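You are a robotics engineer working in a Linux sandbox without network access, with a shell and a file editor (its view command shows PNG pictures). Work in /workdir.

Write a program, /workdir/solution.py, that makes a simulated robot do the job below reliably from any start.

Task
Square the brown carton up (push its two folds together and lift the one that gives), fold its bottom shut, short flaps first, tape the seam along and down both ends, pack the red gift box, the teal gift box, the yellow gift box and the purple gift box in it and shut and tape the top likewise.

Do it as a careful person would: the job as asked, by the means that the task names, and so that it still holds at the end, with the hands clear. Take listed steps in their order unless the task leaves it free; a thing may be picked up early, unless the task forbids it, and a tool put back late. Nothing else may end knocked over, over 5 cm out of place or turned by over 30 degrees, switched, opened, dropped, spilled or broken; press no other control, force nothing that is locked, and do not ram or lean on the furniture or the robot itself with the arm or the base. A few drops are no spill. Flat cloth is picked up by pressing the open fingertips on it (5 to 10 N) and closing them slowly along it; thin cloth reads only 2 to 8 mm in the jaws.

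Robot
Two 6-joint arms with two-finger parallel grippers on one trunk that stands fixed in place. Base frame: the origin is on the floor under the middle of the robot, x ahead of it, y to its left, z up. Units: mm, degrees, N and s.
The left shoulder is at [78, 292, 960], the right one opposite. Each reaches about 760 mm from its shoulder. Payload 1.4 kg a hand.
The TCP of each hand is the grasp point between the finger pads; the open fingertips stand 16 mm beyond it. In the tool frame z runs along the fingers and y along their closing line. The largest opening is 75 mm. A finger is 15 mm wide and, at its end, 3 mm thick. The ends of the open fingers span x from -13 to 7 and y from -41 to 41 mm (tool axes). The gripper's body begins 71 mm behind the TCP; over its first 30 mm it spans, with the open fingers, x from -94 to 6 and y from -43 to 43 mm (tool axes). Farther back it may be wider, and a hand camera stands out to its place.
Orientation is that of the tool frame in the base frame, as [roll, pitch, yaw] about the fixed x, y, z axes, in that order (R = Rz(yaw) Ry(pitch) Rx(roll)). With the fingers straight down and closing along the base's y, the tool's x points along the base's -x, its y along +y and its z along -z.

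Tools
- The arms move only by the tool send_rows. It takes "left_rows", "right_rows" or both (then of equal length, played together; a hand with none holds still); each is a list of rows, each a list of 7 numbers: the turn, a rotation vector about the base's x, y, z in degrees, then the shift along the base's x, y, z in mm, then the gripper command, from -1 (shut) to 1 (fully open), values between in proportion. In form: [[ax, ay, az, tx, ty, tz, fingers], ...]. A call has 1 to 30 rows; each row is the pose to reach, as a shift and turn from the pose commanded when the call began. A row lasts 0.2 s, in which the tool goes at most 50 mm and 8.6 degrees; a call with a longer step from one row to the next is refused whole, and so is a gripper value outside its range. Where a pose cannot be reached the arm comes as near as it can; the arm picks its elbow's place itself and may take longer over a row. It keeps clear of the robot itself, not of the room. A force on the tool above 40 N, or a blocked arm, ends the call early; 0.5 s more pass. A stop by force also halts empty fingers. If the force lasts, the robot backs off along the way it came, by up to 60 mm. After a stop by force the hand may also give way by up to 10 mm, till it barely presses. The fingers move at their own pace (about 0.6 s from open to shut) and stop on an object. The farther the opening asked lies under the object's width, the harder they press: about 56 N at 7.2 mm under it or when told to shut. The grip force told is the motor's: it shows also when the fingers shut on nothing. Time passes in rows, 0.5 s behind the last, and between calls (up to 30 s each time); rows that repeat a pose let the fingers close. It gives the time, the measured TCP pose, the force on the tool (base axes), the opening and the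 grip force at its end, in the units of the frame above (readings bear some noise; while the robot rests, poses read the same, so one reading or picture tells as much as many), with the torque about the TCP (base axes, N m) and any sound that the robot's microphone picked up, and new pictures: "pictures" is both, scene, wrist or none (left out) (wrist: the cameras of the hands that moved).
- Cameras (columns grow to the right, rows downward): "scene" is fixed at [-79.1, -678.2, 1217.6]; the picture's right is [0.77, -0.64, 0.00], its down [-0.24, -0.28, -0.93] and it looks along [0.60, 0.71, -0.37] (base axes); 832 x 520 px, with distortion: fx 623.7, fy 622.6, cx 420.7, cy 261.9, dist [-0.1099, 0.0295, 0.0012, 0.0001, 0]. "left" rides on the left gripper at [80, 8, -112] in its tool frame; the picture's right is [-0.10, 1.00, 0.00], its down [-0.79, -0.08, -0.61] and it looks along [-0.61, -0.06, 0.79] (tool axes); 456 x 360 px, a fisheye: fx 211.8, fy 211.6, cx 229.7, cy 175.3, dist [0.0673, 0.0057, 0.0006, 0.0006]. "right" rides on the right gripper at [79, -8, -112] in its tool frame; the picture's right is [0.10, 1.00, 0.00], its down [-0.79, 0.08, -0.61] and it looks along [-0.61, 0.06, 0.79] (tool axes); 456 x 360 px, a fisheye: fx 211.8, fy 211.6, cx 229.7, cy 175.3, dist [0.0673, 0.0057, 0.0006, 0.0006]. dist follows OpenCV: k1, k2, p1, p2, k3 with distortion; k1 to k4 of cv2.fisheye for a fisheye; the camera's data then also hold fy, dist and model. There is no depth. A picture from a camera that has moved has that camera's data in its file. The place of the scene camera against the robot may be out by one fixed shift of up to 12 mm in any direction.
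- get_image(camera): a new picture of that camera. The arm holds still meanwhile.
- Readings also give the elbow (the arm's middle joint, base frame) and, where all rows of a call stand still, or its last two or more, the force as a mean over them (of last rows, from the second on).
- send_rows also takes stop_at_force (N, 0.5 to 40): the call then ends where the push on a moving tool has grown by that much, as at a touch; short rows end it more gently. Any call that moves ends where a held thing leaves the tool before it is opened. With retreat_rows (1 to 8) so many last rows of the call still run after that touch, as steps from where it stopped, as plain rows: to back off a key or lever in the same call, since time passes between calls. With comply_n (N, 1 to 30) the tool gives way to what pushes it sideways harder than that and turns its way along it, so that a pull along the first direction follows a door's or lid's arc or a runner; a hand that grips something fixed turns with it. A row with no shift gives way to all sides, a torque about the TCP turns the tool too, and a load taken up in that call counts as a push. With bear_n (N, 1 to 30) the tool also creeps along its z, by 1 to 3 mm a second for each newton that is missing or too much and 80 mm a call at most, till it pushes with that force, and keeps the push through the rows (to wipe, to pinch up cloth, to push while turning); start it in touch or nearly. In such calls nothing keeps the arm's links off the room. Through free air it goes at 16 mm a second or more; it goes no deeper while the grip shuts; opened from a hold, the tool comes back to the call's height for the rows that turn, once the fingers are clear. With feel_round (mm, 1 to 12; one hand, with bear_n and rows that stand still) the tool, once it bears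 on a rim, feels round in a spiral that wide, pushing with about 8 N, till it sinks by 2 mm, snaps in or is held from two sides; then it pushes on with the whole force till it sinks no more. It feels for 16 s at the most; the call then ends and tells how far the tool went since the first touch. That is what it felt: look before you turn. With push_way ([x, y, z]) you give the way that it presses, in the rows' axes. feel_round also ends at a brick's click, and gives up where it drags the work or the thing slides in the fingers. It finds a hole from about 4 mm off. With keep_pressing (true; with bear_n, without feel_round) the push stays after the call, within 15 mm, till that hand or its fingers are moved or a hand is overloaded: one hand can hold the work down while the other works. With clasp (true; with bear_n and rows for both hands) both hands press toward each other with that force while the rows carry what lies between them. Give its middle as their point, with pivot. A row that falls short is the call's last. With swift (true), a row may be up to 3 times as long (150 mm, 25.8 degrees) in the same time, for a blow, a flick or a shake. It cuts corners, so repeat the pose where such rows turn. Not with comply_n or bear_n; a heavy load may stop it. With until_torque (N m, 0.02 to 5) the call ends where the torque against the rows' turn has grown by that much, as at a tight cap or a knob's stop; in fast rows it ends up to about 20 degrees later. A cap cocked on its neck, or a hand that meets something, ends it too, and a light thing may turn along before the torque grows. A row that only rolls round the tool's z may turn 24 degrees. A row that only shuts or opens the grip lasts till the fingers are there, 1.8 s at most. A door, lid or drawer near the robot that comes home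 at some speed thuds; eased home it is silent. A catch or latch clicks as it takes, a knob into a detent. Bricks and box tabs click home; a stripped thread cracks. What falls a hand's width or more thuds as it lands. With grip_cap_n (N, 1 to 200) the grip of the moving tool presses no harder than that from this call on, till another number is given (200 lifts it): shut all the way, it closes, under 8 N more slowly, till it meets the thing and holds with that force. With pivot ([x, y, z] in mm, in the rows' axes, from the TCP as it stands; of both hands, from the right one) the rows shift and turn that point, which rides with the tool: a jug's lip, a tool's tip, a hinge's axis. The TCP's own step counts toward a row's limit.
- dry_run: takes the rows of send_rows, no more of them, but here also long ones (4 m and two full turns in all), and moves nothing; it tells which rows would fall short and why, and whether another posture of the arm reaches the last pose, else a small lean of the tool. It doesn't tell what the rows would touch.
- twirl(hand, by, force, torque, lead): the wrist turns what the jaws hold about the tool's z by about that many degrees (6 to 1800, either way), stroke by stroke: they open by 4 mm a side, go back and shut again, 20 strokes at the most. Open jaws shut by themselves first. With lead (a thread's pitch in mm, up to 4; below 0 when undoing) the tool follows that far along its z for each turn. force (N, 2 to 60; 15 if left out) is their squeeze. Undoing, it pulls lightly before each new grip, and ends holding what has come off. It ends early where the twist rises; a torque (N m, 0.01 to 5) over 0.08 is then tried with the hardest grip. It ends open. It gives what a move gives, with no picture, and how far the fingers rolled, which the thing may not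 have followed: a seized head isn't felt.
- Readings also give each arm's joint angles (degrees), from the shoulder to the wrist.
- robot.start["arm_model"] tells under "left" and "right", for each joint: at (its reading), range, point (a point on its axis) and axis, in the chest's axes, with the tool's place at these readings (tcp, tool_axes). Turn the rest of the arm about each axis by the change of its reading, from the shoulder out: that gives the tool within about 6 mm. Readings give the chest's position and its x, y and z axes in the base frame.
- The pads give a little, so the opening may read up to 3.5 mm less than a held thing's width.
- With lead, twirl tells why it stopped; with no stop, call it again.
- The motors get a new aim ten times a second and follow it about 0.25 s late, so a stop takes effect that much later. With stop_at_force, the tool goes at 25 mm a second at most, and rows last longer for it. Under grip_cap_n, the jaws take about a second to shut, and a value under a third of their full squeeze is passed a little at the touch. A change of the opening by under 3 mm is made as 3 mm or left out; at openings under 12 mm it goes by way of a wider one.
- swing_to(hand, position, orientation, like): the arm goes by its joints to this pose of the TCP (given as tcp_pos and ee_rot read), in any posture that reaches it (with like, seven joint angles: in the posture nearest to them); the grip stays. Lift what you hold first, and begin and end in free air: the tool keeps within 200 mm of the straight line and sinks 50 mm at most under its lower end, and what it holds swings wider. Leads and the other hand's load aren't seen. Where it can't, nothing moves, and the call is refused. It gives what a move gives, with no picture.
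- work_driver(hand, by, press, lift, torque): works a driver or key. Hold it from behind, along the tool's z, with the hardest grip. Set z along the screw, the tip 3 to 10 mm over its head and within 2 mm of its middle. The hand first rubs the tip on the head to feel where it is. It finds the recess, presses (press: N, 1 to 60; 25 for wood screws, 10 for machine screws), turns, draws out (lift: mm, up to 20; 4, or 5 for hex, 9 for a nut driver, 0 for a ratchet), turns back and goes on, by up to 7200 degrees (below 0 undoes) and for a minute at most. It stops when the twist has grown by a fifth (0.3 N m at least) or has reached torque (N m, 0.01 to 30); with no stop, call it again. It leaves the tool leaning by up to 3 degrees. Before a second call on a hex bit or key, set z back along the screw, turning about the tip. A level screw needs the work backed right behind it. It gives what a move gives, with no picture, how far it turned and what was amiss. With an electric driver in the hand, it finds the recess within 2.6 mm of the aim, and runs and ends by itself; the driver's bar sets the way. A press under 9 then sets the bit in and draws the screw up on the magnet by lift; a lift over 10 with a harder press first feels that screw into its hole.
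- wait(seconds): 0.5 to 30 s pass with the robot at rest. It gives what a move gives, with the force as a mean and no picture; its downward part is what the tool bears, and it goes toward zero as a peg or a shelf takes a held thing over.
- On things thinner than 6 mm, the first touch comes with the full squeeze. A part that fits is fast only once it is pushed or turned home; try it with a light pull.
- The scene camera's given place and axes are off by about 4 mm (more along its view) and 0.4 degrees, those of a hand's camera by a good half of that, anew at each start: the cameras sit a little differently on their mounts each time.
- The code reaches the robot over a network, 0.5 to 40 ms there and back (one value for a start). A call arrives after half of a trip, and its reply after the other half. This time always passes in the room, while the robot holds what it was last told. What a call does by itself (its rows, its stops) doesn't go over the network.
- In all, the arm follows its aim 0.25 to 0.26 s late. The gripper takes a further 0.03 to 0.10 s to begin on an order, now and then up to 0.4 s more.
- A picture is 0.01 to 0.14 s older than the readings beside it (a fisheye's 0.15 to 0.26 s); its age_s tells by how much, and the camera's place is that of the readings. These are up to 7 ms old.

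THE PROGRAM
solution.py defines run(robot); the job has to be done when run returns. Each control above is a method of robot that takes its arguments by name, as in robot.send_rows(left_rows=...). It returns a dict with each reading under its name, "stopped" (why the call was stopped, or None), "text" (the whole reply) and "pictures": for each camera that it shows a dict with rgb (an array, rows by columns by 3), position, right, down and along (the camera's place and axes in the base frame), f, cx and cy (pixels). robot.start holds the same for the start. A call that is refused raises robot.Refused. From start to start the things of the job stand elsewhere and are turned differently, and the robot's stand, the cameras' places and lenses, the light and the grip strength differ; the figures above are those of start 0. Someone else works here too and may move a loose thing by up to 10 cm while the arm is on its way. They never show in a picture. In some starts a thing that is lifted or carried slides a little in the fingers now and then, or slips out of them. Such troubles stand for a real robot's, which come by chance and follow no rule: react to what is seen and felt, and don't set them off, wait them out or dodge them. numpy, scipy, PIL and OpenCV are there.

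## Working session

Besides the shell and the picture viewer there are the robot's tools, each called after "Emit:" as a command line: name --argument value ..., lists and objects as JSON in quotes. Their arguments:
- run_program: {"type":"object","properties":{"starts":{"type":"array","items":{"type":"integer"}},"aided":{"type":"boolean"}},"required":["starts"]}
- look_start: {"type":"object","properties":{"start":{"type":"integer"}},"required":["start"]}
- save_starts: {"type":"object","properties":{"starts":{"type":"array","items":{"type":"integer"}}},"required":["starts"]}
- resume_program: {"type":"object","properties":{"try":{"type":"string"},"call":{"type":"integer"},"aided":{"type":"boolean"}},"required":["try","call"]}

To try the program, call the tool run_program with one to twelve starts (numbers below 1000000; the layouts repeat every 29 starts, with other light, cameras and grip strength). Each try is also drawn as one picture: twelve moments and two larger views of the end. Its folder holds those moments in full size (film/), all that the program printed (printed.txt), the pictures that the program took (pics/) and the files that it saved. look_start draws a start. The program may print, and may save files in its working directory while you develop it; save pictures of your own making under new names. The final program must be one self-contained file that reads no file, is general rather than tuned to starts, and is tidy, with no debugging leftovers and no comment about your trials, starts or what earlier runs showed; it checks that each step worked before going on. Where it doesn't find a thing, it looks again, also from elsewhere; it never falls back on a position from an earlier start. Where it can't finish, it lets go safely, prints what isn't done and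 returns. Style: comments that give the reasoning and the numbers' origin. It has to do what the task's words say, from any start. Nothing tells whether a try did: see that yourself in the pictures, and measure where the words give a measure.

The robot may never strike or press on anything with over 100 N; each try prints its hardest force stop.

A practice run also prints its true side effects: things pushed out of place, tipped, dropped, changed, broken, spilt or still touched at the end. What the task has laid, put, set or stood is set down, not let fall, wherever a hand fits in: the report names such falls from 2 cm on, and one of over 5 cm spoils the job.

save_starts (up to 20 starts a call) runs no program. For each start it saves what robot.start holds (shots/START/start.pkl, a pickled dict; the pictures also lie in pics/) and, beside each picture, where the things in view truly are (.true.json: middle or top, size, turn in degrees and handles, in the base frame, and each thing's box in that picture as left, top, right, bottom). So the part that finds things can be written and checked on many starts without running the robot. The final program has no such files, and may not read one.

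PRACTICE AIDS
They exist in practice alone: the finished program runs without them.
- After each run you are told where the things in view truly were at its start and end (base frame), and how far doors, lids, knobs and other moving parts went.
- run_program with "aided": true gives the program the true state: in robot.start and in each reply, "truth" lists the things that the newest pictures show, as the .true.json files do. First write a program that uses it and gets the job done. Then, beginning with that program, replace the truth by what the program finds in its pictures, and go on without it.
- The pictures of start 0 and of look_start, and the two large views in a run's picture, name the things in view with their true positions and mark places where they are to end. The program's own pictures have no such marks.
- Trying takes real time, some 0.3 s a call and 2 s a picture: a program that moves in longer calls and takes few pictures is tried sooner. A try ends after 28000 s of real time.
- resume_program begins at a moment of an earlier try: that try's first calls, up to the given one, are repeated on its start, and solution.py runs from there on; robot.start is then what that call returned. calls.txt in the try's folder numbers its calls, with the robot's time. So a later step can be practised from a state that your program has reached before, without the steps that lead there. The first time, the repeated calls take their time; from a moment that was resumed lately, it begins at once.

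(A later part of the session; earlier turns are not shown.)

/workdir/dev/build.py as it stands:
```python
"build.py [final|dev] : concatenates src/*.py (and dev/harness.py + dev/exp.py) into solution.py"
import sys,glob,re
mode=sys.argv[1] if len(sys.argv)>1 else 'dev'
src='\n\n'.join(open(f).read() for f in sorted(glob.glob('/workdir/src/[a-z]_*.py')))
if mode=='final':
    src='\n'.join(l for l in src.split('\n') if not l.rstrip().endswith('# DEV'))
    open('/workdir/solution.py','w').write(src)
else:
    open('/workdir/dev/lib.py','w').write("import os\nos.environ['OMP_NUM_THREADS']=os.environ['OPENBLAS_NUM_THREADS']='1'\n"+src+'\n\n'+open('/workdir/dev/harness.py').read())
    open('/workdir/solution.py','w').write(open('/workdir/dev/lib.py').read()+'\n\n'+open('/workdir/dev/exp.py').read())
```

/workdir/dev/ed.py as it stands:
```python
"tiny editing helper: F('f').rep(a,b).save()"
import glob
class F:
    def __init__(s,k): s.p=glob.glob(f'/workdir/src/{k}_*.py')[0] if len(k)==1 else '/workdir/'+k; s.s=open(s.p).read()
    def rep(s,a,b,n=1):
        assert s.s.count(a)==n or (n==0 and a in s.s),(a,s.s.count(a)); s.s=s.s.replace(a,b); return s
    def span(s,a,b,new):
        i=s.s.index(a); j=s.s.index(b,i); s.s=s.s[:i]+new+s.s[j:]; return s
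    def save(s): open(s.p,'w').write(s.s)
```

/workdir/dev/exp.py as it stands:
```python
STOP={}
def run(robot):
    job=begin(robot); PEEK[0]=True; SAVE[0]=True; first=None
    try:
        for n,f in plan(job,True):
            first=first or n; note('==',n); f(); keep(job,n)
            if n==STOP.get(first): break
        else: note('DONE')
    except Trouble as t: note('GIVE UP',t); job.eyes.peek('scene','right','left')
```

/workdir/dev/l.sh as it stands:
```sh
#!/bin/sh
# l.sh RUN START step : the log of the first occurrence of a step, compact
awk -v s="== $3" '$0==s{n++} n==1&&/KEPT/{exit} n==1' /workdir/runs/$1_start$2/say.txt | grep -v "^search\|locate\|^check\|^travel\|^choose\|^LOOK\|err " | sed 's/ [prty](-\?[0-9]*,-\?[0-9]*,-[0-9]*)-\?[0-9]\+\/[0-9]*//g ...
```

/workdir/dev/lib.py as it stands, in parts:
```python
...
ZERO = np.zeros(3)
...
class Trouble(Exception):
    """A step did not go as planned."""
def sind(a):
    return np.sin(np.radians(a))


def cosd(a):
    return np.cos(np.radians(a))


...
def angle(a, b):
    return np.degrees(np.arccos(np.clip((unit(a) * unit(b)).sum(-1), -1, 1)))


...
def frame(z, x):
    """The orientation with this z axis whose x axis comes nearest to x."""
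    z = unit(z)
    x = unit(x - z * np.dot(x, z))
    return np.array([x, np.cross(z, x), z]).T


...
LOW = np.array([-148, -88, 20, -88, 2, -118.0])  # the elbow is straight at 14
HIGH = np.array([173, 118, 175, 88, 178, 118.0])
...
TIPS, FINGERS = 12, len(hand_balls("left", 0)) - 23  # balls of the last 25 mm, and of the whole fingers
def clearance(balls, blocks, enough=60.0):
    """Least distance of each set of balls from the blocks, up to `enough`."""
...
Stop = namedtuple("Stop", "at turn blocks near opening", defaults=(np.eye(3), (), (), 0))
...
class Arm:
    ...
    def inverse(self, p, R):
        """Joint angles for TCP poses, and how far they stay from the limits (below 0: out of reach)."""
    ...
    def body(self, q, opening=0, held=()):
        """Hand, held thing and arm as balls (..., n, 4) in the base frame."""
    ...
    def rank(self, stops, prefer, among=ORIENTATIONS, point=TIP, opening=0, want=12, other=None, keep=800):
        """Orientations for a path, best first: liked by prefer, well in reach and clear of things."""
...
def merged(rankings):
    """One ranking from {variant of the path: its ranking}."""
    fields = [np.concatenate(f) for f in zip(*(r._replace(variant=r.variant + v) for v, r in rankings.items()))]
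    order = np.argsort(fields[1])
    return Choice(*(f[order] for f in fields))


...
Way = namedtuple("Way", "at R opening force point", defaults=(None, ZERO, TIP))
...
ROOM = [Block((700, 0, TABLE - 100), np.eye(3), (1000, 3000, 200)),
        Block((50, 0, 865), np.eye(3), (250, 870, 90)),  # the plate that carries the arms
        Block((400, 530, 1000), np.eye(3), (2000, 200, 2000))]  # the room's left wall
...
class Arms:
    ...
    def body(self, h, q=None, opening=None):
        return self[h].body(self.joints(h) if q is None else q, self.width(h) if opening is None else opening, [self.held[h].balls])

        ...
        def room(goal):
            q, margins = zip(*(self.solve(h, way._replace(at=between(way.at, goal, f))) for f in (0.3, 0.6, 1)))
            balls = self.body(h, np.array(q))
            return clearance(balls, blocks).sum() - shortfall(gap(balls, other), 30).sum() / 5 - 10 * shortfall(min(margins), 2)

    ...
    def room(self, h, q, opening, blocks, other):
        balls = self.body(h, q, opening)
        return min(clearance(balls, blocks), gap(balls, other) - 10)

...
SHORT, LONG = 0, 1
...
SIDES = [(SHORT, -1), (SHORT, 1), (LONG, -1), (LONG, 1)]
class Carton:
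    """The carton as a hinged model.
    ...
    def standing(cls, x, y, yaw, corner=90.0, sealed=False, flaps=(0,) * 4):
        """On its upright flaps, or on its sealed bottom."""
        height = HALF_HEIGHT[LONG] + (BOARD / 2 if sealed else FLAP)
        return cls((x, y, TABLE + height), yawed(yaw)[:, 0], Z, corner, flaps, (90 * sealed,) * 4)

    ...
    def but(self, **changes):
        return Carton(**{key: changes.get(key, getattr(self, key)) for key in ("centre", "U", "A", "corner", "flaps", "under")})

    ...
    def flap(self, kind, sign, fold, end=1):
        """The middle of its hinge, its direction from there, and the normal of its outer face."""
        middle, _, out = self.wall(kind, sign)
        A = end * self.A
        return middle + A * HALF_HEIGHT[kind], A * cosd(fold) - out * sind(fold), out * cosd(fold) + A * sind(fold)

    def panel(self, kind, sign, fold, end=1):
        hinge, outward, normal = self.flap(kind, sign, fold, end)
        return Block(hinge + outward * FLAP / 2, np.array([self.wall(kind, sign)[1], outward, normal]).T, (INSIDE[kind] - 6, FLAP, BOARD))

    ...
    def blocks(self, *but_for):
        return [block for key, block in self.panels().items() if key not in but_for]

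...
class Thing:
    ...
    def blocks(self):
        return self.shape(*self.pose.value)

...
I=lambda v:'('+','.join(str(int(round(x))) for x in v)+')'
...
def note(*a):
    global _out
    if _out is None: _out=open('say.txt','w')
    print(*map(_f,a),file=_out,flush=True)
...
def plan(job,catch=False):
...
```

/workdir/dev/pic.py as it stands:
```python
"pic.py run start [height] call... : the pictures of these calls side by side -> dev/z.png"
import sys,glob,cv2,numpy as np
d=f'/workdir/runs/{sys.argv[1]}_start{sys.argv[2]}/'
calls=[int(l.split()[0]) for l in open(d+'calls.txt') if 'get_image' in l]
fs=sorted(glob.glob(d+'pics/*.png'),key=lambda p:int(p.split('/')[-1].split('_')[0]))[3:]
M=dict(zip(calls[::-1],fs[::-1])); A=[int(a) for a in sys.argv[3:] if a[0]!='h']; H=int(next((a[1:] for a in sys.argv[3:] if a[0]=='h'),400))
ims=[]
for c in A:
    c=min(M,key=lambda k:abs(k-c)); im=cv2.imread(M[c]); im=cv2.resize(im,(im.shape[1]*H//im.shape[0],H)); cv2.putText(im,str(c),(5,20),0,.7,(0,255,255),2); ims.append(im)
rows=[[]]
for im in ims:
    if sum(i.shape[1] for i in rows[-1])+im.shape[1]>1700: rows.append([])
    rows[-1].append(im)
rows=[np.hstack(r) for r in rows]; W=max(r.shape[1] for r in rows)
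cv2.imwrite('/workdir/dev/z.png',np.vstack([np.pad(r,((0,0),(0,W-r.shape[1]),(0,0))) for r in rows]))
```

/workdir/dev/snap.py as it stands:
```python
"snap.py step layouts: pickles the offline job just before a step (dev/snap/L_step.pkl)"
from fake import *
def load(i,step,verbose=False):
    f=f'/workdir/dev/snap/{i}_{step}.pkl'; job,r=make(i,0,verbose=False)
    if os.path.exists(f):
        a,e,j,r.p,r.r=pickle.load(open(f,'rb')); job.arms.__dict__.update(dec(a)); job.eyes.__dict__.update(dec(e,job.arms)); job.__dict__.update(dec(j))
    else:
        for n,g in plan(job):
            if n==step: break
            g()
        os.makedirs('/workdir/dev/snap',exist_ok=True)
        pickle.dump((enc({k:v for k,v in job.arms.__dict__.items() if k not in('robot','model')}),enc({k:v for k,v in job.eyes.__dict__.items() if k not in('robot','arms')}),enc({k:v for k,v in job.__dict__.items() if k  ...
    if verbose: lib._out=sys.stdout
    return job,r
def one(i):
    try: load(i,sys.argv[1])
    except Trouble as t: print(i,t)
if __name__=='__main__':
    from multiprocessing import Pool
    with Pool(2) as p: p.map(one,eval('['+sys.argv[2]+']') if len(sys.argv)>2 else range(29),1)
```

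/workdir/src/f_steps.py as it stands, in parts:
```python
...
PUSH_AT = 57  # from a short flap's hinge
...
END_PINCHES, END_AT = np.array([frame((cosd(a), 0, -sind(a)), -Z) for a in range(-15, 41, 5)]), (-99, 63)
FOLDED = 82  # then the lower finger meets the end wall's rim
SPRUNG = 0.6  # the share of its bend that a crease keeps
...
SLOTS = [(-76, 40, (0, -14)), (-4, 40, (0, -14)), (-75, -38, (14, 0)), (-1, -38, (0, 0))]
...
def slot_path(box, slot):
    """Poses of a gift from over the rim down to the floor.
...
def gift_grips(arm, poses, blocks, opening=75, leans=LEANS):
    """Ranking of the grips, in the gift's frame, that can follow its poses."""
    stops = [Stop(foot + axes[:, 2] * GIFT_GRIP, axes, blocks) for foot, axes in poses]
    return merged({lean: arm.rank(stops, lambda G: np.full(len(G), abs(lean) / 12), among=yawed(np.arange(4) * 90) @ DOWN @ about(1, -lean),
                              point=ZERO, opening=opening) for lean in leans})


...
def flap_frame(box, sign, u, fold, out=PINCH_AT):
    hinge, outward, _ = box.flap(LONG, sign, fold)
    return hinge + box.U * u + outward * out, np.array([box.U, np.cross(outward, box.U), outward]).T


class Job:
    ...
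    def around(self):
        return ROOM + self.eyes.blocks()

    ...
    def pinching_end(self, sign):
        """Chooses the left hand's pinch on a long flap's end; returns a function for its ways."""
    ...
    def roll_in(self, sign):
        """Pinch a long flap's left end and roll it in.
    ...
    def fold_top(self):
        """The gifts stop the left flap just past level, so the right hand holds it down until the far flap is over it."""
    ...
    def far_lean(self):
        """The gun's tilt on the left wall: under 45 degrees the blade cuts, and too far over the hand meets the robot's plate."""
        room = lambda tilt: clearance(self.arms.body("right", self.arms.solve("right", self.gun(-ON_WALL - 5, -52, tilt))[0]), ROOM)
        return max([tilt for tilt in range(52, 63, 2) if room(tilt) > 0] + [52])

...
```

```bash
cd /workdir/dev; cat > t20.py <<'E'
from snap import *
for i,step in ((0,'long'),(0,'top'),(5,'top'),(12,'top')):
    job,r=load(i,step); box=job.box.but(flaps=(90,90,0,0)); A=job.arms['left']; print(i,step,I(box.centre),round(box.yaw))
    for sign in (1,-1):
        others=box.but(flaps=(90,90,0,48*(sign<0))).blocks((1,LONG,sign))
        for a in (-15,0,15,30,45):
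          for xs in (-1,1):
            G=frame((cosd(a),0,-sind(a)),xs*Z); out=[]
            for fold,o,op in ((0,55,40),(0,0,40),(50,45,26),(82,0,4)):
                p,F=flap_frame(box,sign,-99-o,fold,63); q,m=A.inverse(p,F@G); b=A.body(q,op); j=np.argmin(np.minimum(q-LOW,HIGH-q))
                c=[clearance(b[k:k+1],job.around()) for k in range(len(b))]
                out.append(f"m{m:.0f}J{j+1} r{min(c):.0f}@{np.argmin(c)-len(b)} b{clearance(b[FINGERS:],others):.0f}")
            if xs<0: print('  ',sign,a,xs,' | '.join(out))
E
python3 t20.py
```

```text
0 long (440,-147,867) -50
   1 -15 -1 m-15J4 r22@-9 b60 | m-7J4 r52@-9 b60 | m-15J4 r-6@-9 b60 | m-5J4 r1@-9 b51
   1 0 -1 m22J4 r60@-101 b60 | m25J4 r60@-101 b60 | m10J4 r26@-9 b60 | m1J4 r-15@-9 b52
   1 15 -1 m36J3 r60@-101 b60 | m48J3 r60@-101 b60 | m30J3 r60@-101 b60 | m9J4 r-16@-9 b31
   1 30 -1 m52J3 r60@-101 b60 | m64J3 r60@-101 b60 | m42J3 r60@-101 b52 | m21J4 r-8@-9 b11
   1 45 -1 m65J4 r60@-101 b60 | m57J4 r60@-101 b60 | m45J5 r60@-101 b24 | m25J5 r6@-9 b-8
   -1 -15 -1 m-14J4 r-1@-9 b60 | m-7J4 r-1@-9 b59 | m-14J4 r-16@-9 b60 | m-4J4 r-15@-9 b51
   -1 0 -1 m23J4 r14@-14 b60 | m25J4 r46@-14 b60 | m9J4 r7@-13 b60 | m1J4 r16@-9 b52
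   -1 15 -1 m36J3 r11@-13 b60 | m48J3 r42@-13 b60 | m30J3 r16@-13 b60 | m8J4 r43@-13 b31
   -1 30 -1 m51J3 r39@-13 b60 | m64J3 r58@-13 b60 | m42J3 r41@-13 b60 | m19J4 r60@-101 b12
   -1 45 -1 m65J4 r60@-101 b60 | m57J4 r60@-101 b60 | m44J5 r60@-101 b59 | m26J5 r60@-101 b-1
0 top (472,-139,792) -50
   1 -15 -1 m-31J4 r30@-13 b60 | m-20J4 r32@-13 b60 | m-29J4 r6@-9 b60 | m-15J4 r27@-9 b51
   1 0 -1 m1J4 r41@-9 b60 | m9J4 r60@-101 b60 | m-10J4 r-11@-9 b60 | m-11J4 r4@-9 b52
   1 15 -1 m34J3 r60@-101 b60 | m41J4 r60@-101 b60 | m13J4 r2@-9 b60 | m-3J4 r-9@-9 b31
   1 30 -1 m47J3 r60@-101 b60 | m60J3 r60@-101 b60 | m39J3 r36@-9 b52 | m9J4 r-13@-9 b11
   1 45 -1 m63J3 r60@-101 b60 | m65J4 r60@-101 b60 | m48J5 r60@-101 b24 | m25J4 r-8@-9 b-8
   -1 -15 -1 m-33J4 r-60@-9 b60 | m-21J4 r-26@-9 b59 | m-29J4 r-28@-9 b60 | m-15J4 r9@-9 b51
   -1 0 -1 m-1J4 r-11@-9 b60 | m8J4 r-3@-9 b60 | m-10J4 r-5@-9 b60 | m-10J4 r39@-9 b52
   -1 15 -1 m31J3 r34@-14 b60 | m39J4 r57@-9 b60 | m14J4 r37@-9 b60 | m-1J4 r60@-101 b31
   -1 30 -1 m43J3 r30@-13 b60 | m57J3 r60@-101 b60 | m42J3 r60@-101 b60 | m11J4 r60@-101 b12
   -1 45 -1 m60J3 r35@-13 b60 | m70J3 r60@-101 b60 | m42J5 r60@-101 b59 | m23J5 r60@-101 b-1
5 top (475,-128,792) -48
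   1 -15 -1 m-34J4 r24@-13 b60 | m-23J4 r24@-13 b60 | m-33J4 r3@-9 b60 | m-19J4 r24@-9 b51
   1 0 -1 m-1J4 r37@-9 b60 | m6J4 r52@-13 b60 | m-13J4 r-14@-9 b60 | m-14J4 r3@-9 b52
   1 15 -1 m31J3 r60@-101 b60 | m39J4 r60@-101 b60 | m11J4 r1@-9 b60 | m-5J4 r-10@-9 b31
   1 30 -1 m44J3 r60@-101 b60 | m57J3 r60@-101 b60 | m37J3 r36@-9 b52 | m6J4 r-13@-9 b11
   1 45 -1 m60J3 r60@-101 b60 | m70J3 r60@-101 b60 | m49J5 r60@-101 b24 | m23J4 r-6@-9 b-8
   -1 -15 -1 m-36J4 r-61@-9 b60 | m-24J4 r-26@-9 b59 | m-33J4 r-30@-9 b60 | m-18J4 r7@-9 b51
   -1 0 -1 m-3J4 r-11@-9 b60 | m5J4 r-3@-9 b60 | m-13J4 r-8@-9 b60 | m-13J4 r37@-9 b52
   -1 15 -1 m29J3 r32@-14 b60 | m38J4 r57@-9 b60 | m12J4 r34@-9 b60 | m-4J4 r60@-101 b31
   -1 30 -1 m41J3 r29@-13 b60 | m55J3 r60@-101 b60 | m39J3 r60@-101 b60 | m7J4 r60@-101 b12
   -1 45 -1 m58J3 r34@-13 b60 | m72J3 r60@-101 b60 | m40J5 r60@-101 b59 | m22J5 r60@-101 b-1
12 top (478,-211,792) -47
   1 -15 -1 m-25J4 r24@-13 b60 | m-14J4 r24@-13 b60 | m-20J4 r10@-9 b60 | m-6J4 r32@-9 b51
   1 0 -1 m4J4 r43@-9 b60 | m13J4 r52@-13 b60 | m-1J4 r-6@-9 b60 | m-0J4 r10@-9 b52
   1 15 -1 m36J4 r60@-101 b60 | m42J4 r60@-101 b60 | m22J4 r7@-9 b60 | m9J4 r-2@-9 b31
   1 30 -1 m55J3 r60@-101 b60 | m71J3 r60@-101 b60 | m49J5 r42@-9 b52 | m22J4 r-6@-9 b11
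   1 45 -1 m73J3 r60@-101 b60 | m48J3 r60@-101 b60 | m43J5 r60@-101 b24 | m24J5 r1@-9 b-8
   -1 -15 -1 m-21J4 r-54@-9 b60 | m-11J4 r-19@-9 b59 | m-19J4 r-22@-9 b60 | m-5J4 r15@-9 b51
   -1 0 -1 m8J4 r-11@-9 b60 | m16J4 r2@-9 b60 | m-2J4 r0@-9 b60 | m-2J4 r44@-9 b52
   -1 15 -1 m40J4 r31@-14 b60 | m46J4 r60@-101 b60 | m18J4 r40@-9 b60 | m4J4 r60@-101 b31
   -1 30 -1 m62J3 r27@-13 b60 | m67J5 r60@-101 b60 | m41J4 r59@-13 b60 | m13J4 r60@-101 b12
   -1 45 -1 m63J4 r32@-13 b60 | m39J3 r60@-101 b60 | m49J5 r60@-101 b59 | m27J4 r60@-101 b-1
```

```bash
cd /workdir/dev; cat > e1.py <<'E'
from ed import F
f=F('f')
f.span('    def pinching_end(self, sign):','    def roll_in(','''    def pinching_end(self, sign):
        """Chooses the left hand's pinch on a long flap's end; returns a function for its ways, and how far it can fold."""
        box, first = self.box, self.box.flaps[SIDES.index((LONG, sign))]
        others = self.around() + box.blocks((1, LONG, sign))
        place = lambda fold, out: flap_frame(box, sign, END_AT[0] - out, fold, END_AT[1])

        def ranking(most):
            moments = (first, 55, 40), (first, 0, 40), (25, 0, 4), (SPRUNG * most, 0, 26), (SPRUNG * most, 45, 26), (most, 0, 4)
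            stops = [Stop(*place(fold, out), self.around() if fold == most else others, others, opening) for fold, out, opening in moments]
            return self.arms["left"].rank(stops, lambda G: (G[..., 2, 2] + 0.3) ** 2 * 20 + (FOLDED[0] - most) / 2, END_PINCHES, ZERO, want=14)

        best = merged({most: ranking(most) for most in FOLDED})
        note('end', sign, best.cost[0], best.room[0], best.variant[0], np.degrees(np.arcsin(-best.R[0][2, 2])))  # DEV
        if best.room[0] < -3:
            raise Trouble("the left hand finds no room at the flap's end")

        def way(fold=first, out=0, opening=None, press=0):
            p, F = place(fold, out)
            return Way(p, F @ best.R[0], opening, -press * Z, ZERO)

        return way, best.variant[0]

''')
f.rep("FOLDED = 82  # then the lower finger meets the end wall's rim","FOLDED = 82, 78, 74, 70  # at the first, the lower finger meets the end wall's rim")
f.rep("arms, box, k, way = self.arms, self.box, SIDES.index((LONG, sign)), self.pinching_end(sign)","arms, box, k, (way, most) = self.arms, self.box, SIDES.index((LONG, sign)), self.pinching_end(sign)")
f.rep("(55, FOLDED))","(55, most))").rep("np.linspace(FOLDED, SPRUNG * FOLDED, 4)","np.linspace(most, SPRUNG * most, 4)").rep("SPRUNG * FOLDED","SPRUNG * most",3)
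f.rep("pinch = self.pinching_end(1)","pinch, most = self.pinching_end(1)").rep("for fold in (0, 40, FOLDED)","for fold in (0, 40, most)")
f.rep("fold > 38 for fold in box.flaps[2:])  # the long flaps rest at about 50 degrees","fold > 35 for fold in box.flaps[2:])  # then the two fingertips that hold them for the tape reach round both edges")
f.save()
E
python3 e1.py; cd ..; python3 dev/build.py; cd dev; cat > t21.py <<'E'
"t21.py step next layouts: one step offline from snapshots, notes shown"
from snap import *
import io
def one(i):
    job,r=load(i,sys.argv[1]); lib._out=o=io.StringIO(); out=[]
    for name,f in plan(job):
        if name==sys.argv[2]: break
        r.low={}
        try: f()
        except Trouble as t: out.append(f'**{name}: {t}'); break
        out.append(name+':'+','.join(f'{k}{v}' for k,v in r.low.items() if v<12))
    return f'{i} {I(job.box.centre[:2])} '+' '.join(out)+' '+' ; '.join(l for l in o.getvalue().split('\n') if l.startswith(tuple(os.environ.get('K','end').split(','))))
if __name__=='__main__':
    from multiprocessing import Pool
    with Pool(2) as p:
        for s in p.imap(one,eval('['+sys.argv[3]+']')): print(s,flush=True)
E
python3 t21.py long tape 0,5,11,12,17,18; K=end,choose python3 t21.py top tape2 0,5,11,12,17,18
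```

```text
0 (440,-147) long:mr2,cr2,ml7,cl7 long2:mr2,cr2,ol11,ml7,cl7 end 1 4.3 16.5 74.0 25.0 ; end -1 7.5 10.6 70.0 15.0
5 (442,-149) long:mr11,cr10,ml8,cl8 long2:mr11,cr10,ml8,cl8 end 1 4.0 14.6 74.0 20.0 ; end -1 6.6 10.1 70.0 10.0
11 (433,-153) long:mr1,cr1,ml5,cl5 long2:mr1,cr1,ml5,cl5 end 1 4.3 16.1 74.0 25.0 ; end -1 8.0 10.0 70.0 20.0
12 (454,-223) long:mr9,cr9,ml9,cl8 long2:mr9,cr9,ml9,cl8 end 1 4.0 17.2 74.0 20.0 ; end -1 4.3 5.9 82.0 5.0
17 (431,-158) long:mr6,cr6,ml3,cl2 long2:mr6,cr6,ml3,cl2 end 1 4.0 14.6 74.0 20.0 ; end -1 3.3 7.2 82.0 5.0
18 (499,-144) long:mr11,cr10,ml3,cl3 long2:mr11,cr10,ml3,cl3 end 1 0.0 15.6 82.0 15.0 ; end -1 2.7 9.4 82.0 0.0
0 (465,-138) top:ml7,cl7,mr2,cr2,ol5,bl-9,br-7 toplong:mr2,cr2,ml7,cl7 end 1 34.2 -0.4 70.0 40.0 ; choose right 55.0 -6.3 [[-0.84 0.43 0.33] [-0.14 0.41 -0.9]] ; end 1 34.2 -0.4 70.0 40.0 ; end -1 8.1 10.0 70.0 20.0
5 (470,-136) top:ml8,cl8,cr11,bl-13,br0,ol10 toplong:mr11,cr10,ml8,cl8 end 1 33.2 -0.3 70.0 35.0 ; choose right 39.1 -3.1 [[-0.99 -0.15 -0.08] [0.01 0.38 -0.92]] ; end 1 33.2 -0.3 70.0 35.0 ; end -1 9.4 9.1 70.0 25.0
11 (473,-165) top:ml5,cl5,mr1,cr1,bl-12,br-7,ol10 toplong:mr1,cr1,ol11,ml5,cl5 end 1 34.2 -0.4 70.0 40.0 ; choose right 54.8 -6.5 [[-0.97 0.2 0.15] [-0.07 0.35 -0.94]] ; end 1 34.2 -0.4 70.0 40.0 ; end -1 7.9 10.2 70.0 20.0
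12 (474,-208) top:ml9,cl8,mr10,cr10,ol5,bl-10,br7 toplong:mr9,cr9,ml9,cl8 end 1 18.8 4.6 70.0 10.0 ; choose right 4.5 9.6 [[-0.7 -0.63 -0.34] [0.21 0.28 -0.94]] ; end 1 18.8 4.6 70.0 10.0 ; end -1 7.4 8.3 70.0 15.0
17 (487,-196) top:ml3,cl2,mr6,cr6,bl-11,br9 toplong:mr6,cr6,ml3,cl2 end 1 0.3 10.2 82.0 20.0 ; choose right 7.3 8.2 [[-0.78 -0.52 -0.36] [0.16 0.39 -0.91]] ; end 1 0.3 10.2 82.0 20.0 ; end -1 5.6 10.7 74.0 10.0
18 (478,-148) top:ml3,cl3,cr11,ol9,bl-8,br8 toplong:mr11,cr10,ml3,cl3 end 1 13.2 4.7 70.0 10.0 ; choose right 4.8 9.4 [[-0.74 -0.58 -0.34] [0.2 0.29 -0.94]] ; end 1 13.2 4.7 70.0 10.0 ; end -1 6.5 12.1 70.0 15.0
```

```bash
cd /workdir; sed -i "s/^STOP=.*/STOP={'long':'long2'}/" dev/exp.py; python3 dev/build.py; grep -H "KEPT short" runs/085*/say.txt; grep KEPT runs/085_start116/say.txt | tr '\n' ' '
```

```text
runs/085_start116/say.txt:=== KEPT short at call 166
runs/085_start127/say.txt:=== KEPT short at call 153
runs/085_start128/say.txt:=== KEPT short at call 492
runs/085_start131/say.txt:=== KEPT short at call 158
runs/085_start133/say.txt:=== KEPT short at call 168
runs/085_start134/say.txt:=== KEPT short at call 169
runs/085_start138/say.txt:=== KEPT short at call 168
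=== KEPT survey at call 41 === KEPT open at call 77 === KEPT open2 at call 100 === KEPT stand at call 120 === KEPT square at call 143 === KEPT short at call 166 === KEPT long at call 190 === KEPT tape at call 272 === KEPT tip at call 292 === KEPT up at call 313 === KEPT pack0 at call 333 === KEPT pack0 at call 359 === KEPT pack1 at call 378 === KEPT pack1 at call 406 === KEPT pack2 at call 424 === KEPT pack2 at call 451 === KEPT pack3 at call 469 === KEPT pack3 at call 499 === KEPT top at call 556 === KEPT back at call 574 === KEPT toplong at call 602 === KEPT toplong at call 622 === KEPT toplong at call 650 === KEPT back at call 668 === KEPT toplong at call 696 === KEPT back at call 714 === KEPT toplong at call 741 
```

Emit:
resume_program --try "085_start127" --call 153 --aided true

```text
start 127: the program ran to its end; ended at 392 s after 56 calls; force stops 0; side effects: none; picture: runs/086_start127/film.png
truly, at the start (base frame, mm): red gift box middle [494.0, 54.0, 786.0], turned 10.0 degrees; brown carton inside top [486.0, -130.0, 818.0], turned -100.0 degrees; teal gift box middle [593.0, 66.0, 786.0], turned 3.0 degrees; yellow gift box middle [482.0, 153.0, 786.0], turned 5.0 degrees; purple gift box middle [581.0, 165.0, 786.0], turned 12.0 degrees; brown carton front bottom flap middle [442.0, -123.0, 742.0], turned to 0.0 degrees (shut 90.0, open 0.0); brown carton left bottom flap middle [452.0, -89.0, 748.0], turned to 0.0 degrees (shut 90.0, open 0.0); brown carton back bottom flap middle [417.0, -271.0, 751.0], turned to 0.0 degrees (shut 90.0, open 0.0); brown carton right bottom flap middle [415.0, -306.0, 744.0], turned to -0.0 degrees (shut 90.0, open 0.0); brown carton left wall middle [536.0, -103.0, 748.0], turned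 to 2.0 degrees (shut 90.0, open 0.0); gift board middle [537.0, 110.0, 744.0], turned 7.0 degrees; brown carton back wall middle [505.0, -286.0, 751.0], turned to 178.0 degrees (shut 90.0, open 0.0); brown carton right wall middle [499.0, -320.0, 744.0], turned to 2.0 degrees (shut 90.0, open 0.0); brown carton left top flap middle [619.0, -117.0, 748.0], turned to 0.0 degrees (shut 90.0, open 0.0); brown carton front top flap middle [617.0, -153.0, 742.0], turned to 0.0 degrees (shut 90.0, open 0.0); brown carton back top flap middle [592.0, -300.0, 751.0], turned to 0.0 degrees (shut 90.0, open 0.0)
truly, at the end (base frame, mm): brown carton middle [388.0, -189.0, 866.0], turned -51.0 degrees; red gift box middle [494.0, 54.0, 786.0], turned 10.0 degrees; brown carton inside top [448.0, -141.0, 911.0], turned -51.0 degrees; teal gift box middle [593.0, 66.0, 786.0], turned 3.0 degrees; yellow gift box middle [482.0, 153.0, 786.0], turned 5.0 degrees; purple gift box middle [581.0, 165.0, 786.0], turned 12.0 degrees; brown carton front bottom flap middle [408.0, -173.0, 945.0], turned to 42.3 degrees (shut 90.0, open 0.0); brown carton left bottom flap middle [402.0, -86.0, 911.0], turned to 93.5 degrees (shut 90.0, open 0.0); brown carton left wall middle [379.0, -55.0, 866.0], turned to 88.6 degrees (shut 90.0, open 0.0); brown carton back bottom flap middle [490.0, -112.0, 945.0], turned to 42.3 degrees (shut 90.0, open 0.0); brown carton left top flap middle [379.0, -55.0, 782.0], turned to 0.0 degrees (shut 90.0, open 0.0); brown carton front top flap middle [388.0, -189.0, 778.0], turned to 0.6 degrees (shut 90.0, open 0.0); brown carton right bottom flap middle [496.0, -199.0, 912.0], turned to 91.4 degrees (shut 90.0, open 0.0); brown carton back wall middle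 [510.0, -96.0, 866.0], turned to 91.4 degrees (shut 90.0, open 0.0); brown carton right wall middle [519.0, -230.0, 866.0], turned to 88.6 degrees (shut 90.0, open 0.0); brown carton back top flap middle [509.0, -96.0, 778.0], turned to 0.8 degrees (shut 90.0, open 0.0)
truly, parts that move: brown carton front bottom flap turns from 90 (shut) to 0 (open) degrees: 0 at the start, -0.6 to 73.4 on the way, 42.3 at the end; brown carton left bottom flap turns from 90 (shut) to 0 (open) degrees: 0 at the start, 0 to 154.8 on the way, 93.5 at the end; brown carton back bottom flap turns from 90 (shut) to 0 (open) degrees: 0 at the start, -11.4 to 73.5 on the way, 42.3 at the end; brown carton right bottom flap turns from 90 (shut) to 0 (open) degrees: -0 at the start, -2.6 to 151.6 on the way, 91.4 at the end; brown carton left wall turns from 90 (shut) to 0 (open) degrees: 2 at the start, 2 to 135 on the way, 88.6 at the end; brown carton back wall turns from 90 (shut) to 0 (open) degrees: 178 at the start, 45 to 178 on the way, 91.4 at the end; brown carton right wall turns from 90 (shut) to 0 (open) degrees: 2 at the start, 2 to 135 on the way, 88.6 at the end; brown carton left top flap turns from 90 (shut) to 0 (open) degrees: 0 at the start, 0 to 0 on the way, 0 at the end
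```

```bash
cd /workdir; grep -v "^search\|locate\|^check\|^travel" runs/086_start127/say.txt | cut -c1-150 | head -70; python3 dev/pic.py 086 127 163 164 169 170 >/dev/null 2>&1; cat runs/086_start127/calls.txt | sed -n 154,180p | cut -c1-60 | grep image
```

```text
== long
154 300s l(-412,84,77) e(2,1,1) F(0,0,-1) o74 r(48,-287,76) e(3,1,0) F(0,0,-1) o75  
end 1 4.1 13.1 74.0 20.0
155 305s l(-155,77,70) e(0,2,3) F(2,0,-1) o40  
sight [-0.3  0.7  3.2] 95 117
157 306s l(-143,76,66) e(-3,2,-1) F(3,0,-1) o40  
158 307s l(-139,74,69) e(0,0,2) F(3,0,-1) o40  
159 309s l(-100,75,67) e(0,1,0) F(2,0,-1) o40  
160 312s l(-99,75,68) e(1,0,1) F(2,0,-1) o2  
grip [2.5]
      (447,-140,867)y-51 BBF=2 LBF=94 RBF=92 RW=90 t90
163 313s l(-98,72,69) e(2,-2,2) F(2,0,-6) o2  
164 316s l(-97,45,62) e(3,-1,3) F(1,1,-5) o2  
      (446,-142,866)y-50 BBF=28 LBF=94 RBF=92 RW=88 t90
166 319s l(-97,22,43) e(3,-3,3) F(0,0,-5) o2  
      (446,-141,867)y-50 BBF=54 LBF=94 RBF=92 RW=88 t90
168 321s l(-97,13,23) e(2,-3,2) F(-1,0,-5) o2  
      (446,-142,867)y-51 BBF=73 LBF=94 RBF=92 RW=89 t90
170 330s  
      (445,-142,867)y-51 BBF=74 LBF=94 RBF=92 RW=89 t90
173 333s l(-98,29,49) e(2,-4,0) F(1,0,-1) o2  
174 335s l(-97,28,49) e(2,-5,0) F(0,0,0) o26  
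      (446,-142,866)y-50 BBF=42 LBF=94 RBF=92 RW=88 t90
176 336s l(-142,31,47) e(2,-2,-2) F(-2,-1,1) o26  
177 343s l(-416,83,75) e(-2,0,-2) F(0,0,2) o75 r(-151,-131,77) e(-1,0,1) F(0,0,-1) o75  
LOOK 82 [ 445.1 -145.3  -50.7   88.7   90.    90.    -0.4   43.8] up
   err [-1.4 -3.3  1.1] -0.5 corner 88.0 LBF=94 BBF=42 RBF=92
181 345s  
=== KEPT long at call 181
== long2
182 347s r(44,-286,75) e(1,1,-1) F(0,0,1) o75  
end -1 5.1 8.6 74.0 10.0
183 353s l(-156,-77,68) e(0,0,1) F(1,0,0) o40  
sight [-0.7  0.4  4.4] 76 71
185 354s l(-143,-80,65) e(-3,-2,-2) F(3,0,-1) o40  
186 355s l(-141,-78,68) e(0,-1,1) F(3,0,-1) o40  
187 357s l(-101,-76,69) e(0,1,2) F(4,0,-1) o40  
188 359s l(-100,-77,69) e(1,0,2) F(3,0,-1) o2  
grip [2.5]
      (448,-142,866)y-51 BBF=42 LBF=94 RBF=92 RW=88 t90
191 361s l(-99,-77,70) e(2,0,3) F(2,0,-6) o2  
192 364s l(-99,-46,63) e(2,-1,4) F(2,-1,-6) o2  
      (448,-142,866)y-52 BBF=42 FBF=28 LBF=94 RBF=92 RW=89 t90
194 366s l(-99,-26,44) e(2,-1,4) F(0,0,-5) o2  
      (448,-142,866)y-51 BBF=42 FBF=54 LBF=94 RBF=92 RW=89 t90
196 369s l(-99,-15,25) e(1,1,3) F(0,0,-5) o2  
      (448,-141,867)y-51 BBF=42 FBF=73 LBF=94 RBF=92 RW=89 t90
198 378s  
      (448,-141,867)y-51 BBF=42 FBF=73 LBF=94 RBF=92 RW=89 t90
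201 381s l(-99,-31,50) e(1,2,1) F(1,0,-1) o2  
202 383s l(-99,-31,49) e(1,2,0) F(1,0,-1) o26  
      (449,-142,866)y-51 BBF=42 FBF=42 LBF=94 RBF=91 RW=89 t90
204 384s l(-143,-33,47) e(2,0,-2) F(-3,1,1) o26  
205 390s l(-416,84,75) e(-2,-2,-1) F(0,0,1) o75 r(-152,-131,77) e(-1,-2,1) F(0,0,0) o75  
LOOK 78 [ 448.1 -145.3  -51.7   89.2   90.1   90.    41.8   43.8] up
   err [-0.9 -2.8  1.1] -0.3 corner 88.6 FBF=42 LBF=94 BBF=42 RBF=91
209 392s  
=== KEPT long2 at call 209
156 305.2 s get_image
161 311.5 s get_image
162 311.5 s get_image
165 315.9 s get_image
167 318.7 s get_image
169 320.9 s get_image
171 330.4 s get_image
172 330.4 s get_image
175 335.0 s get_image
178 342.6 s get_image
179 342.7 s get_image
180 342.7 s get_image
```

```bash
cd /workdir/dev; cat > e1.py <<'E'
from ed import F
f=F('f')
f.span("        def place(fold, out):\n            hinge, outward, normal = box.flap(SHORT, -1, fold)","        self.box, first = box, box.flaps[0]",'''        def place(n, fold, out):
            hinge, outward, normal = box.flap(SHORT, -1, fold)
            return hinge + PUSH_AT * outward + out * normal + n * box.N, normal

        def ranking(n):
            others, swept = self.around() + box.blocks((1, SHORT, -1)), [box.panel(LONG, 1, fold) for fold in np.linspace(10, most, 8)]
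            stops = [Stop(place(n, fold, out)[0], blocks=others + swept * (fold > 90), near=[box.panel(SHORT, -1, fold)]) for fold, out in ((55, 30), (55, 4), (99, 4))]
            return arms["right"].rank(stops, lambda G: angle(G[..., 2], -Z) ** 2 / 200, other=passing, want=14)

        best = merged({n: ranking(n) for n in (-26, -14)})
        note('hold', best.cost[0], best.room[0], best.variant[0], (box.axes.T @ best.R[0]).T[[0, 2]].round(2).tolist())  # DEV

        def hold(fold, out=2, effort=0):
            p, normal = place(best.variant[0], fold, out)
            return Way(p, best.R[0], 0, -effort * normal)

''')
f.rep("hold(first, 35)","hold(first, 30)")
f.save()
E
python3 e1.py; python3 build.py; cat > t22.py <<'E'
from snap import *
import io
def one(a):
    x,y,yaw=a
    job,r=load(0,'top'); job.eyes.boards.pop('gift'); job.box=Carton.standing(x,y,yaw,90,True); lib._out=o=io.StringIO(); A=job.arms
    c=[]
    for k,slot in enumerate(SLOTS):
        g=gift_grips(A['right'],slot_path(job.box,slot),ROOM+job.box.blocks(),66); c.append(round(g.cost[0]))
    try: job.fold_top()
    except Trouble as t: print(t,file=o)
    L=o.getvalue().split('\n'); f=lambda k,n:' '.join(next((l for l in L if l.startswith(k)),'').split()[:n])
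    return f"{a} pack{c} {f('both',2)} | {f('end',6)} | {f('hold',4)} lean {job.far_lean()}"
if __name__=='__main__':
    from multiprocessing import Pool
    with Pool(2) as p:
        for s in p.imap(one,[(x,y,yaw) for y in (-140,-210) for x in (475,495,515) for yaw in (-46,-52,-58)]): print(s,flush=True)
E
python3 t22.py
```

```text
(475, -140, -46) pack[3, 5, 2, 0] both [4.56 | end 1 34.2 -0.4 70.0 40.0 | hold 51.6 -5.6 -14.0 lean 58
(475, -140, -52) pack[3, 3, 2, 0] both [3.79 | end 1 25.0 2.2 70.0 35.0 | hold 35.9 -1.9 -14.0 lean 58
(475, -140, -58) pack[3, 3, 2, 0] both [2.35 | end 1 10.1 8.9 70.0 25.0 | hold 15.5 4.5 -26.0 lean 58
(495, -140, -46) pack[3, 6, 3, 1] both [4.94 | end 1 10.3 8.7 70.0 30.0 | hold 27.4 0.3 -26.0 lean 58
(495, -140, -52) pack[4, 5, 2, 1] both [4.19 | end 1 4.9 9.4 74.0 25.0 | hold 13.8 5.0 -26.0 lean 58
(495, -140, -58) pack[5, 5, 2, 0] both [2.35 | end 1 6.0 7.0 74.0 25.0 | hold 15.5 4.5 -26.0 lean 58
(515, -140, -46) pack[5, 21, 3, 2] both [8.36 | end 1 2.5 10.6 78.0 25.0 | hold 13.3 5.6 -26.0 lean 58
(515, -140, -52) pack[6, 20, 3, 2] both [4.27 | end 1 3.8 7.4 78.0 25.0 | hold 12.9 5.3 -26.0 lean 58
(515, -140, -58) pack[15, 22, 3, 1] both [4.3 | end 1 4.8 9.2 74.0 25.0 | hold 15.5 4.5 -26.0 lean 58
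(475, -210, -46) pack[2, 41, 2, 1] both [5.33 | end 1 25.0 2.2 70.0 35.0 | hold 30.8 -0.8 -14.0 lean 58
(475, -210, -52) pack[2, 12, 2, 0] both [4.28 | end 1 8.2 7.7 70.0 10.0 | hold 6.1 8.4 -26.0 lean 58
(475, -210, -58) pack[2, 2, 2, 0] both [2.57 | end 1 2.9 8.6 78.0 20.0 | hold 13.0 5.3 -26.0 lean 58
(495, -210, -46) pack[3, 41, 3, 1] both [5.46 | end 1 3.0 9.4 82.0 15.0 | hold 6.3 8.5 -26.0 lean 58
(495, -210, -52) pack[3, 21, 2, 1] both [5.39 | end 1 0.4 9.8 82.0 20.0 | hold 10.5 6.0 -26.0 lean 58
(495, -210, -58) pack[3, 3, 2, 0] both [2.76 | end 1 1.4 7.4 82.0 20.0 | hold 13.0 5.3 -26.0 lean 58
(515, -210, -46) pack[3, 43, 3, 2] both [9.11 | end 1 0.0 13.7 82.0 20.0 | hold 9.7 7.0 -26.0 lean 58
(515, -210, -52) pack[3, 23, 3, 2] both [5.86 | end 1 0.0 11.8 82.0 20.0 | hold 10.5 6.0 -26.0 lean 58
(515, -210, -58) pack[3, 5, 3, 1] both [4.27 | end 1 0.4 9.6 82.0 20.0 | hold 13.0 5.3 -26.0 lean 58
```

```bash
cd /workdir/dev; python3 - <<'E'
from ed import F
F('f').rep("x, yaw = (475, -52) if sealed else (450, -50)","x, yaw = (495, -55) if sealed else (450, -50)").rep("farther out, the gun then clears the robot's plate","farther out, the gun and the left wrist then clear the robot's plate").save()
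E
sed -i "s/^STOP=.*/STOP={'top':'tape2'}/" exp.py; python3 build.py
```

```text
(no output)
```

Emit:
resume_program --try "085_start116" --call 499 --aided true

```text
start 116: the program ran to its end; ended at 1204 s after 218 calls; force stops 0; side effects: none; picture: runs/087_start116/film.png
truly, at the start (base frame, mm): brown carton middle [458.0, -33.0, 742.0], turned -75.0 degrees; red gift box middle [521.0, 204.0, 786.0], turned 104.0 degrees; brown carton inside top [415.0, -45.0, 818.0], turned -75.0 degrees; teal gift box middle [502.0, 303.0, 786.0], turned 97.0 degrees; yellow gift box middle [422.0, 186.0, 786.0], turned 99.0 degrees; purple gift box middle [404.0, 285.0, 786.0], turned 106.0 degrees; brown carton left bottom flap middle [366.0, -21.0, 748.0], turned to 0.0 degrees (shut 90.0, open 0.0); brown carton front bottom flap middle [372.0, -56.0, 742.0], turned to 0.0 degrees (shut 90.0, open 0.0); gift board middle [462.0, 244.0, 744.0], turned 101.0 degrees; brown carton left wall middle [448.0, 1.0, 748.0], turned to 2.0 degrees (shut 90.0, open 0.0); brown carton back bottom flap middle [411.0, -201.0, 751.0], turned to 0.0 degrees (shut 90.0, open 0.0); brown carton right bottom flap middle [424.0, -234.0, 744.0], turned to -0.0 degrees (shut 90.0, open 0.0); brown carton back wall middle [497.0, -177.0, 751.0], turned to 178.0 degrees (shut 90.0, open 0.0); brown carton left top flap middle [530.0, 23.0, 748.0], turned to 0.0 degrees (shut 90.0, open 0.0); brown carton front top flap middle [543.0, -10.0, 742.0], turned to 0.0 degrees (shut 90.0, open 0.0); brown carton right wall middle [506.0, -212.0, 744.0], turned to 2.0 degrees (shut 90.0, open 0.0)
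truly, at the end (base frame, mm): brown carton middle [533.0, -116.0, 792.0], turned -51.0 degrees; brown carton left top flap middle [428.0, -108.0, 839.0], turned to 90.0 degrees (shut 90.0, open 0.0); brown carton left wall middle [404.0, -78.0, 792.0], turned to 88.7 degrees (shut 90.0, open 0.0); brown carton back top flap middle [445.0, -191.0, 843.0], turned to 90.2 degrees (shut 90.0, open 0.0); brown carton back wall middle [416.0, -215.0, 792.0], turned to 91.3 degrees (shut 90.0, open 0.0); brown carton front top flap middle [503.0, -140.0, 843.0], turned to 90.3 degrees (shut 90.0, open 0.0); brown carton right top flap middle [520.0, -223.0, 839.0], turned to 90.0 degrees (shut 90.0, open 0.0); brown carton back bottom flap middle [445.0, -191.0, 742.0], turned to 90.0 degrees (shut 90.0, open 0.0); gift board middle [462.0, 244.0, 744.0], turned 101.0 degrees; brown carton right wall middle [545.0, -252.0, 792.0], turned to 88.7 degrees (shut 90.0, open 0.0)
truly, parts that move: brown carton left bottom flap turns from 90 (shut) to 0 (open) degrees: 0 at the start, 0 to 149.7 on the way, 89.7 at the end; brown carton front bottom flap turns from 90 (shut) to 0 (open) degrees: 0 at the start, -0.7 to 90.3 on the way, 89.8 at the end; brown carton left wall turns from 90 (shut) to 0 (open) degrees: 2 at the start, 2 to 135 on the way, 88.7 at the end; brown carton back bottom flap turns from 90 (shut) to 0 (open) degrees: 0 at the start, -14.9 to 90.3 on the way, 90 at the end; brown carton right bottom flap turns from 90 (shut) to 0 (open) degrees: -0 at the start, -1 to 147.9 on the way, 89.7 at the end; brown carton back wall turns from 90 (shut) to 0 (open) degrees: 178 at the start, 45 to 178 on the way, 91.3 at the end; brown carton left top flap turns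 from 90 (shut) to 0 (open) degrees: 0 at the start, 0 to 101.9 on the way, 90 at the end; brown carton front top flap turns from 90 (shut) to 0 (open) degrees: 0 at the start, -13.9 to 90.3 on the way, 90.3 at the end
Trouble: a short flap is stuck
```

```bash
cd /workdir; grep "KEPT\|TROUBLE" runs/087_start116/say.txt; dev/l.sh 087 116 top 160 | sed -n '/^end/,$p' | head -24
```

```text
TROUBLE a short flap is stuck
=== KEPT top at call 535
=== KEPT top at call 568
=== KEPT topfar at call 596
=== KEPT topfar at call 624
=== KEPT toplong at call 652
=== KEPT tape2 at call 717
end 1 28.5 1.3 70.0 40.0
hold 48.7 -5.0 -14.0 [[-0.87 -0.47 0.12] [-0.3 0.33 -0.89]]
518 874s l(-178,75,62) e(-1,-1,-5) F(-1,0,2) o40 r(-79,-12,58) e(-2,1,3) F(0,0,-1) 
sight [ 5. -2.9 2.7] [ 1.4 -1.5 2.4] 83 188
521 875s l(-176,76,65) e(1,-1,-2) F(-1,0,2) o40 r(-75,-12,50) e(-2,1,5) F(0,0,-1) 
522 878s r(-63,-9,26) e(-8,3,28) F(-3,5,-15) | (466,-158,792)y-53 BBF=90 BTF=2 LTF=70
TROUBLE a short flap is stuck | (466,-158,792)y-53 BBF=90 BTF=2 LTF=70
527 880s l(-176,76,65) e(0,0,0) F(0,0,0) o40 r(-59,-14,41) e(-1,1,1) F(0,0,0) 
528 881s l(-189,75,77) e(2,-1,-1) F(-2,0,1) o40 
529 882s r(-59,-15,58) e(-1,-1,-2) F(1,-1,1) 
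530 884s l(-191,74,139) e(0,-2,-5) F(-2,0,2) o40 r(-58,-15,124) e(0,0,-2) F(1,0,1) 
531 888s l(-440,57,150) e(0,0,-1) F(0,0,1) o75 r(-167,-147,150) e(1,0,-1) F(0,0,0) o75 
535 890s 
```

```bash
cd /workdir; sed -n '/KEPT top at call 535/,/KEPT toplong/p' runs/087_start116/say.txt | grep -v "^search\|locate\|^check\|^travel\|^grip\|^sight" | sed 's/ [prty](-\?[0-9]*,-\?[0-9]*,-[0-9]*)-\?[0-9]\+\/[0-9]*//g; s/ [LR]BF=[89][0-9]//g;s/ [BF]BF=90//g; s/ t90//' | cut -c1-130 | grep -v "^[0-9]* [0-9]*s l(-1[4-9]" | head -70; python3 dev/pic.py 087 116 524 525 526
```

```text
=== KEPT top at call 535
== top
end 1 23.6 3.0 70.0 40.0
hold 52.1 -5.7 -26.0 [[-0.48 -0.86 -0.15] [-0.3 0.33 -0.89]]
540 901s r(-56,-24,-5) e(-1,0,-3) F(0,0,-4) o0  
      (466,-158,792)y-53 LTF=102 RTF=90 RW=88
end 1 23.6 3.0 70.0 40.0
545 906s l(-102,78,68) e(0,2,1) F(0,0,-1) o40  
546 908s l(-102,77,67) e(-1,1,0) F(0,0,-1) o2  
      (466,-158,792)y-53 LTF=102 RTF=90 RW=88
549 910s l(-101,76,68) e(1,0,1) F(0,0,-6) o2  
550 912s l(-101,46,61) e(1,1,3) F(1,1,-6) o2  
      (466,-158,792)y-53 FTF=29 LTF=102 RTF=90 RW=88
552 915s l(-101,26,43) e(1,1,3) F(1,1,-4) o2 r(-55,-27,-5) e(-1,-3,-3) F(0,0,-5) o0  
      (466,-157,792)y-53 FTF=54 LTF=102 RTF=90 RW=88
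554 917s l(-93,11,55) e(9,-7,30) F(4,4,-6) o5 L65/17 r(-49,-35,5) e(6,-11,7) F(-3,3,-11) o0  
      (472,-162,803)y-52 BTF=2 FTF=52 LTF=95 RTF=90 RW=88 t99
556 927s  
      (472,-162,804)y-52 BTF=2 FTF=52 LTF=95 RTF=90 RW=88 t99
559 930s l(-98,36,55) e(4,1,4) F(-1,-2,-1) o2 r(-50,-25,-3) e(5,-1,-1) F(-1,1,-6) o0  
560 931s l(-99,36,54) e(3,1,4) F(-1,-1,-1) o26  
      (476,-155,794)y-50 BTF=-4 FTF=33 LTF=101 RTF=90 RW=88 t91
563 935s r(-55,-25,86) e(0,-1,-4) F(0,0,1) o0  
564 939s l(-439,54,149) e(-1,0,-2) F(0,0,2) o75 r(-163,-147,149) e(2,1,-2) F(0,0,1) o74  
LOOK 87 [ 476.1 -154.2  -51.2   92.1   90.    89.    -1.5   27.6] up
   err [ 1.1  2.8 -0. ] -0.4 corner 88.5 LTF=87 FTF=27 RTF=90
568 941s  
=== KEPT top at call 568
== topfar
569 943s r(18,-304,151) e(-1,2,0) F(0,0,0) o74  
end 1 19.7 4.1 70.0 35.0
574 951s l(-101,47,60) e(1,0,0) F(0,0,0) o40  
575 953s l(-101,48,60) e(1,0,1) F(0,0,0) o2  
      (475,-157,792)y-51 FTF=28 LTF=87 RTF=90 RW=88
578 955s l(-100,47,62) e(2,0,2) F(0,0,-5) o2  
579 956s l(-100,44,61) e(2,-1,2) F(0,1,-5) o2  
      (474,-158,792)y-51 FTF=30 LTF=87 RTF=90 RW=88
581 959s l(-99,23,42) e(3,-2,2) F(-1,0,-4) o2  
      (473,-159,792)y-51 FTF=54 LTF=88 RTF=90 RW=88
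583 961s l(-89,0,56) e(13,-18,30) F(1,3,-7) o3 L70/14  
      (476,-179,814)y-54 BTF=-4 FTF=55 LTF=88 RTF=90 RW=88 t101
585 971s  
      (476,-178,814)y-53 BTF=-4 FTF=55 LTF=88 RTF=90 RW=89 t101
588 974s l(-97,30,52) e(5,-5,1) F(-2,-1,0) o2  
589 975s l(-97,30,52) e(5,-5,1) F(-1,-1,0) o26  
      (474,-164,793)y-51 FTF=34 LTF=87 RTF=90 RW=89
592 981s l(-442,64,147) e(-1,-1,-4) F(0,0,4) o75 r(-179,-151,151) e(-3,-2,0) F(0,0,1) o74  
LOOK 87 [ 475.  -159.   -50.4   92.    90.    88.9   -1.3   30.8] up
   err [ 1.   3.  -0.5] -0.4 corner 88.6 LTF=87 FTF=30 RTF=90
596 983s  
=== KEPT topfar at call 596
== topfar
597 985s r(12,-299,151) e(0,3,0) F(0,0,0) o74  
end 1 22.5 3.1 70.0 35.0
601 992s  
602 993s l(-101,42,58) e(1,-3,0) F(0,0,0) o40  
603 996s l(-101,44,59) e(1,0,1) F(0,0,-1) o2  
      (474,-162,793)y-50 FTF=32 LTF=87 RTF=90 RW=89
606 997s l(-100,43,60) e(2,-1,2) F(0,0,-6) o2  
607 999s l(-100,44,60) e(2,-1,2) F(0,-1,-6) o2  
      (473,-162,793)y-50 FTF=32 LTF=87 RTF=90 RW=89
609 1002s l(-99,23,43) e(2,-2,3) F(0,0,-5) o2  
      (472,-164,793)y-50 FTF=55 LTF=88 RTF=90 RW=89
611 1004s l(-97,13,35) e(4,-5,10) F(0,1,-4) o3  
      (471,-168,796)y-51 BTF=-23 FTF=65 LTF=89 RTF=90 RW=89 t92
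613 1013s  
      (471,-168,796)y-51 BTF=-23 FTF=65 LTF=89 RTF=90 RW=89 t92
616 1016s l(-99,32,52) e(3,-2,1) F(-1,-1,-1) o2  
617 1018s l(-101,32,49) e(1,-2,-2) F(-1,-1,0) o27  
      (472,-165,793)y-50 BTF=-11 FTF=37 LTF=87 RTF=90 RW=89
```

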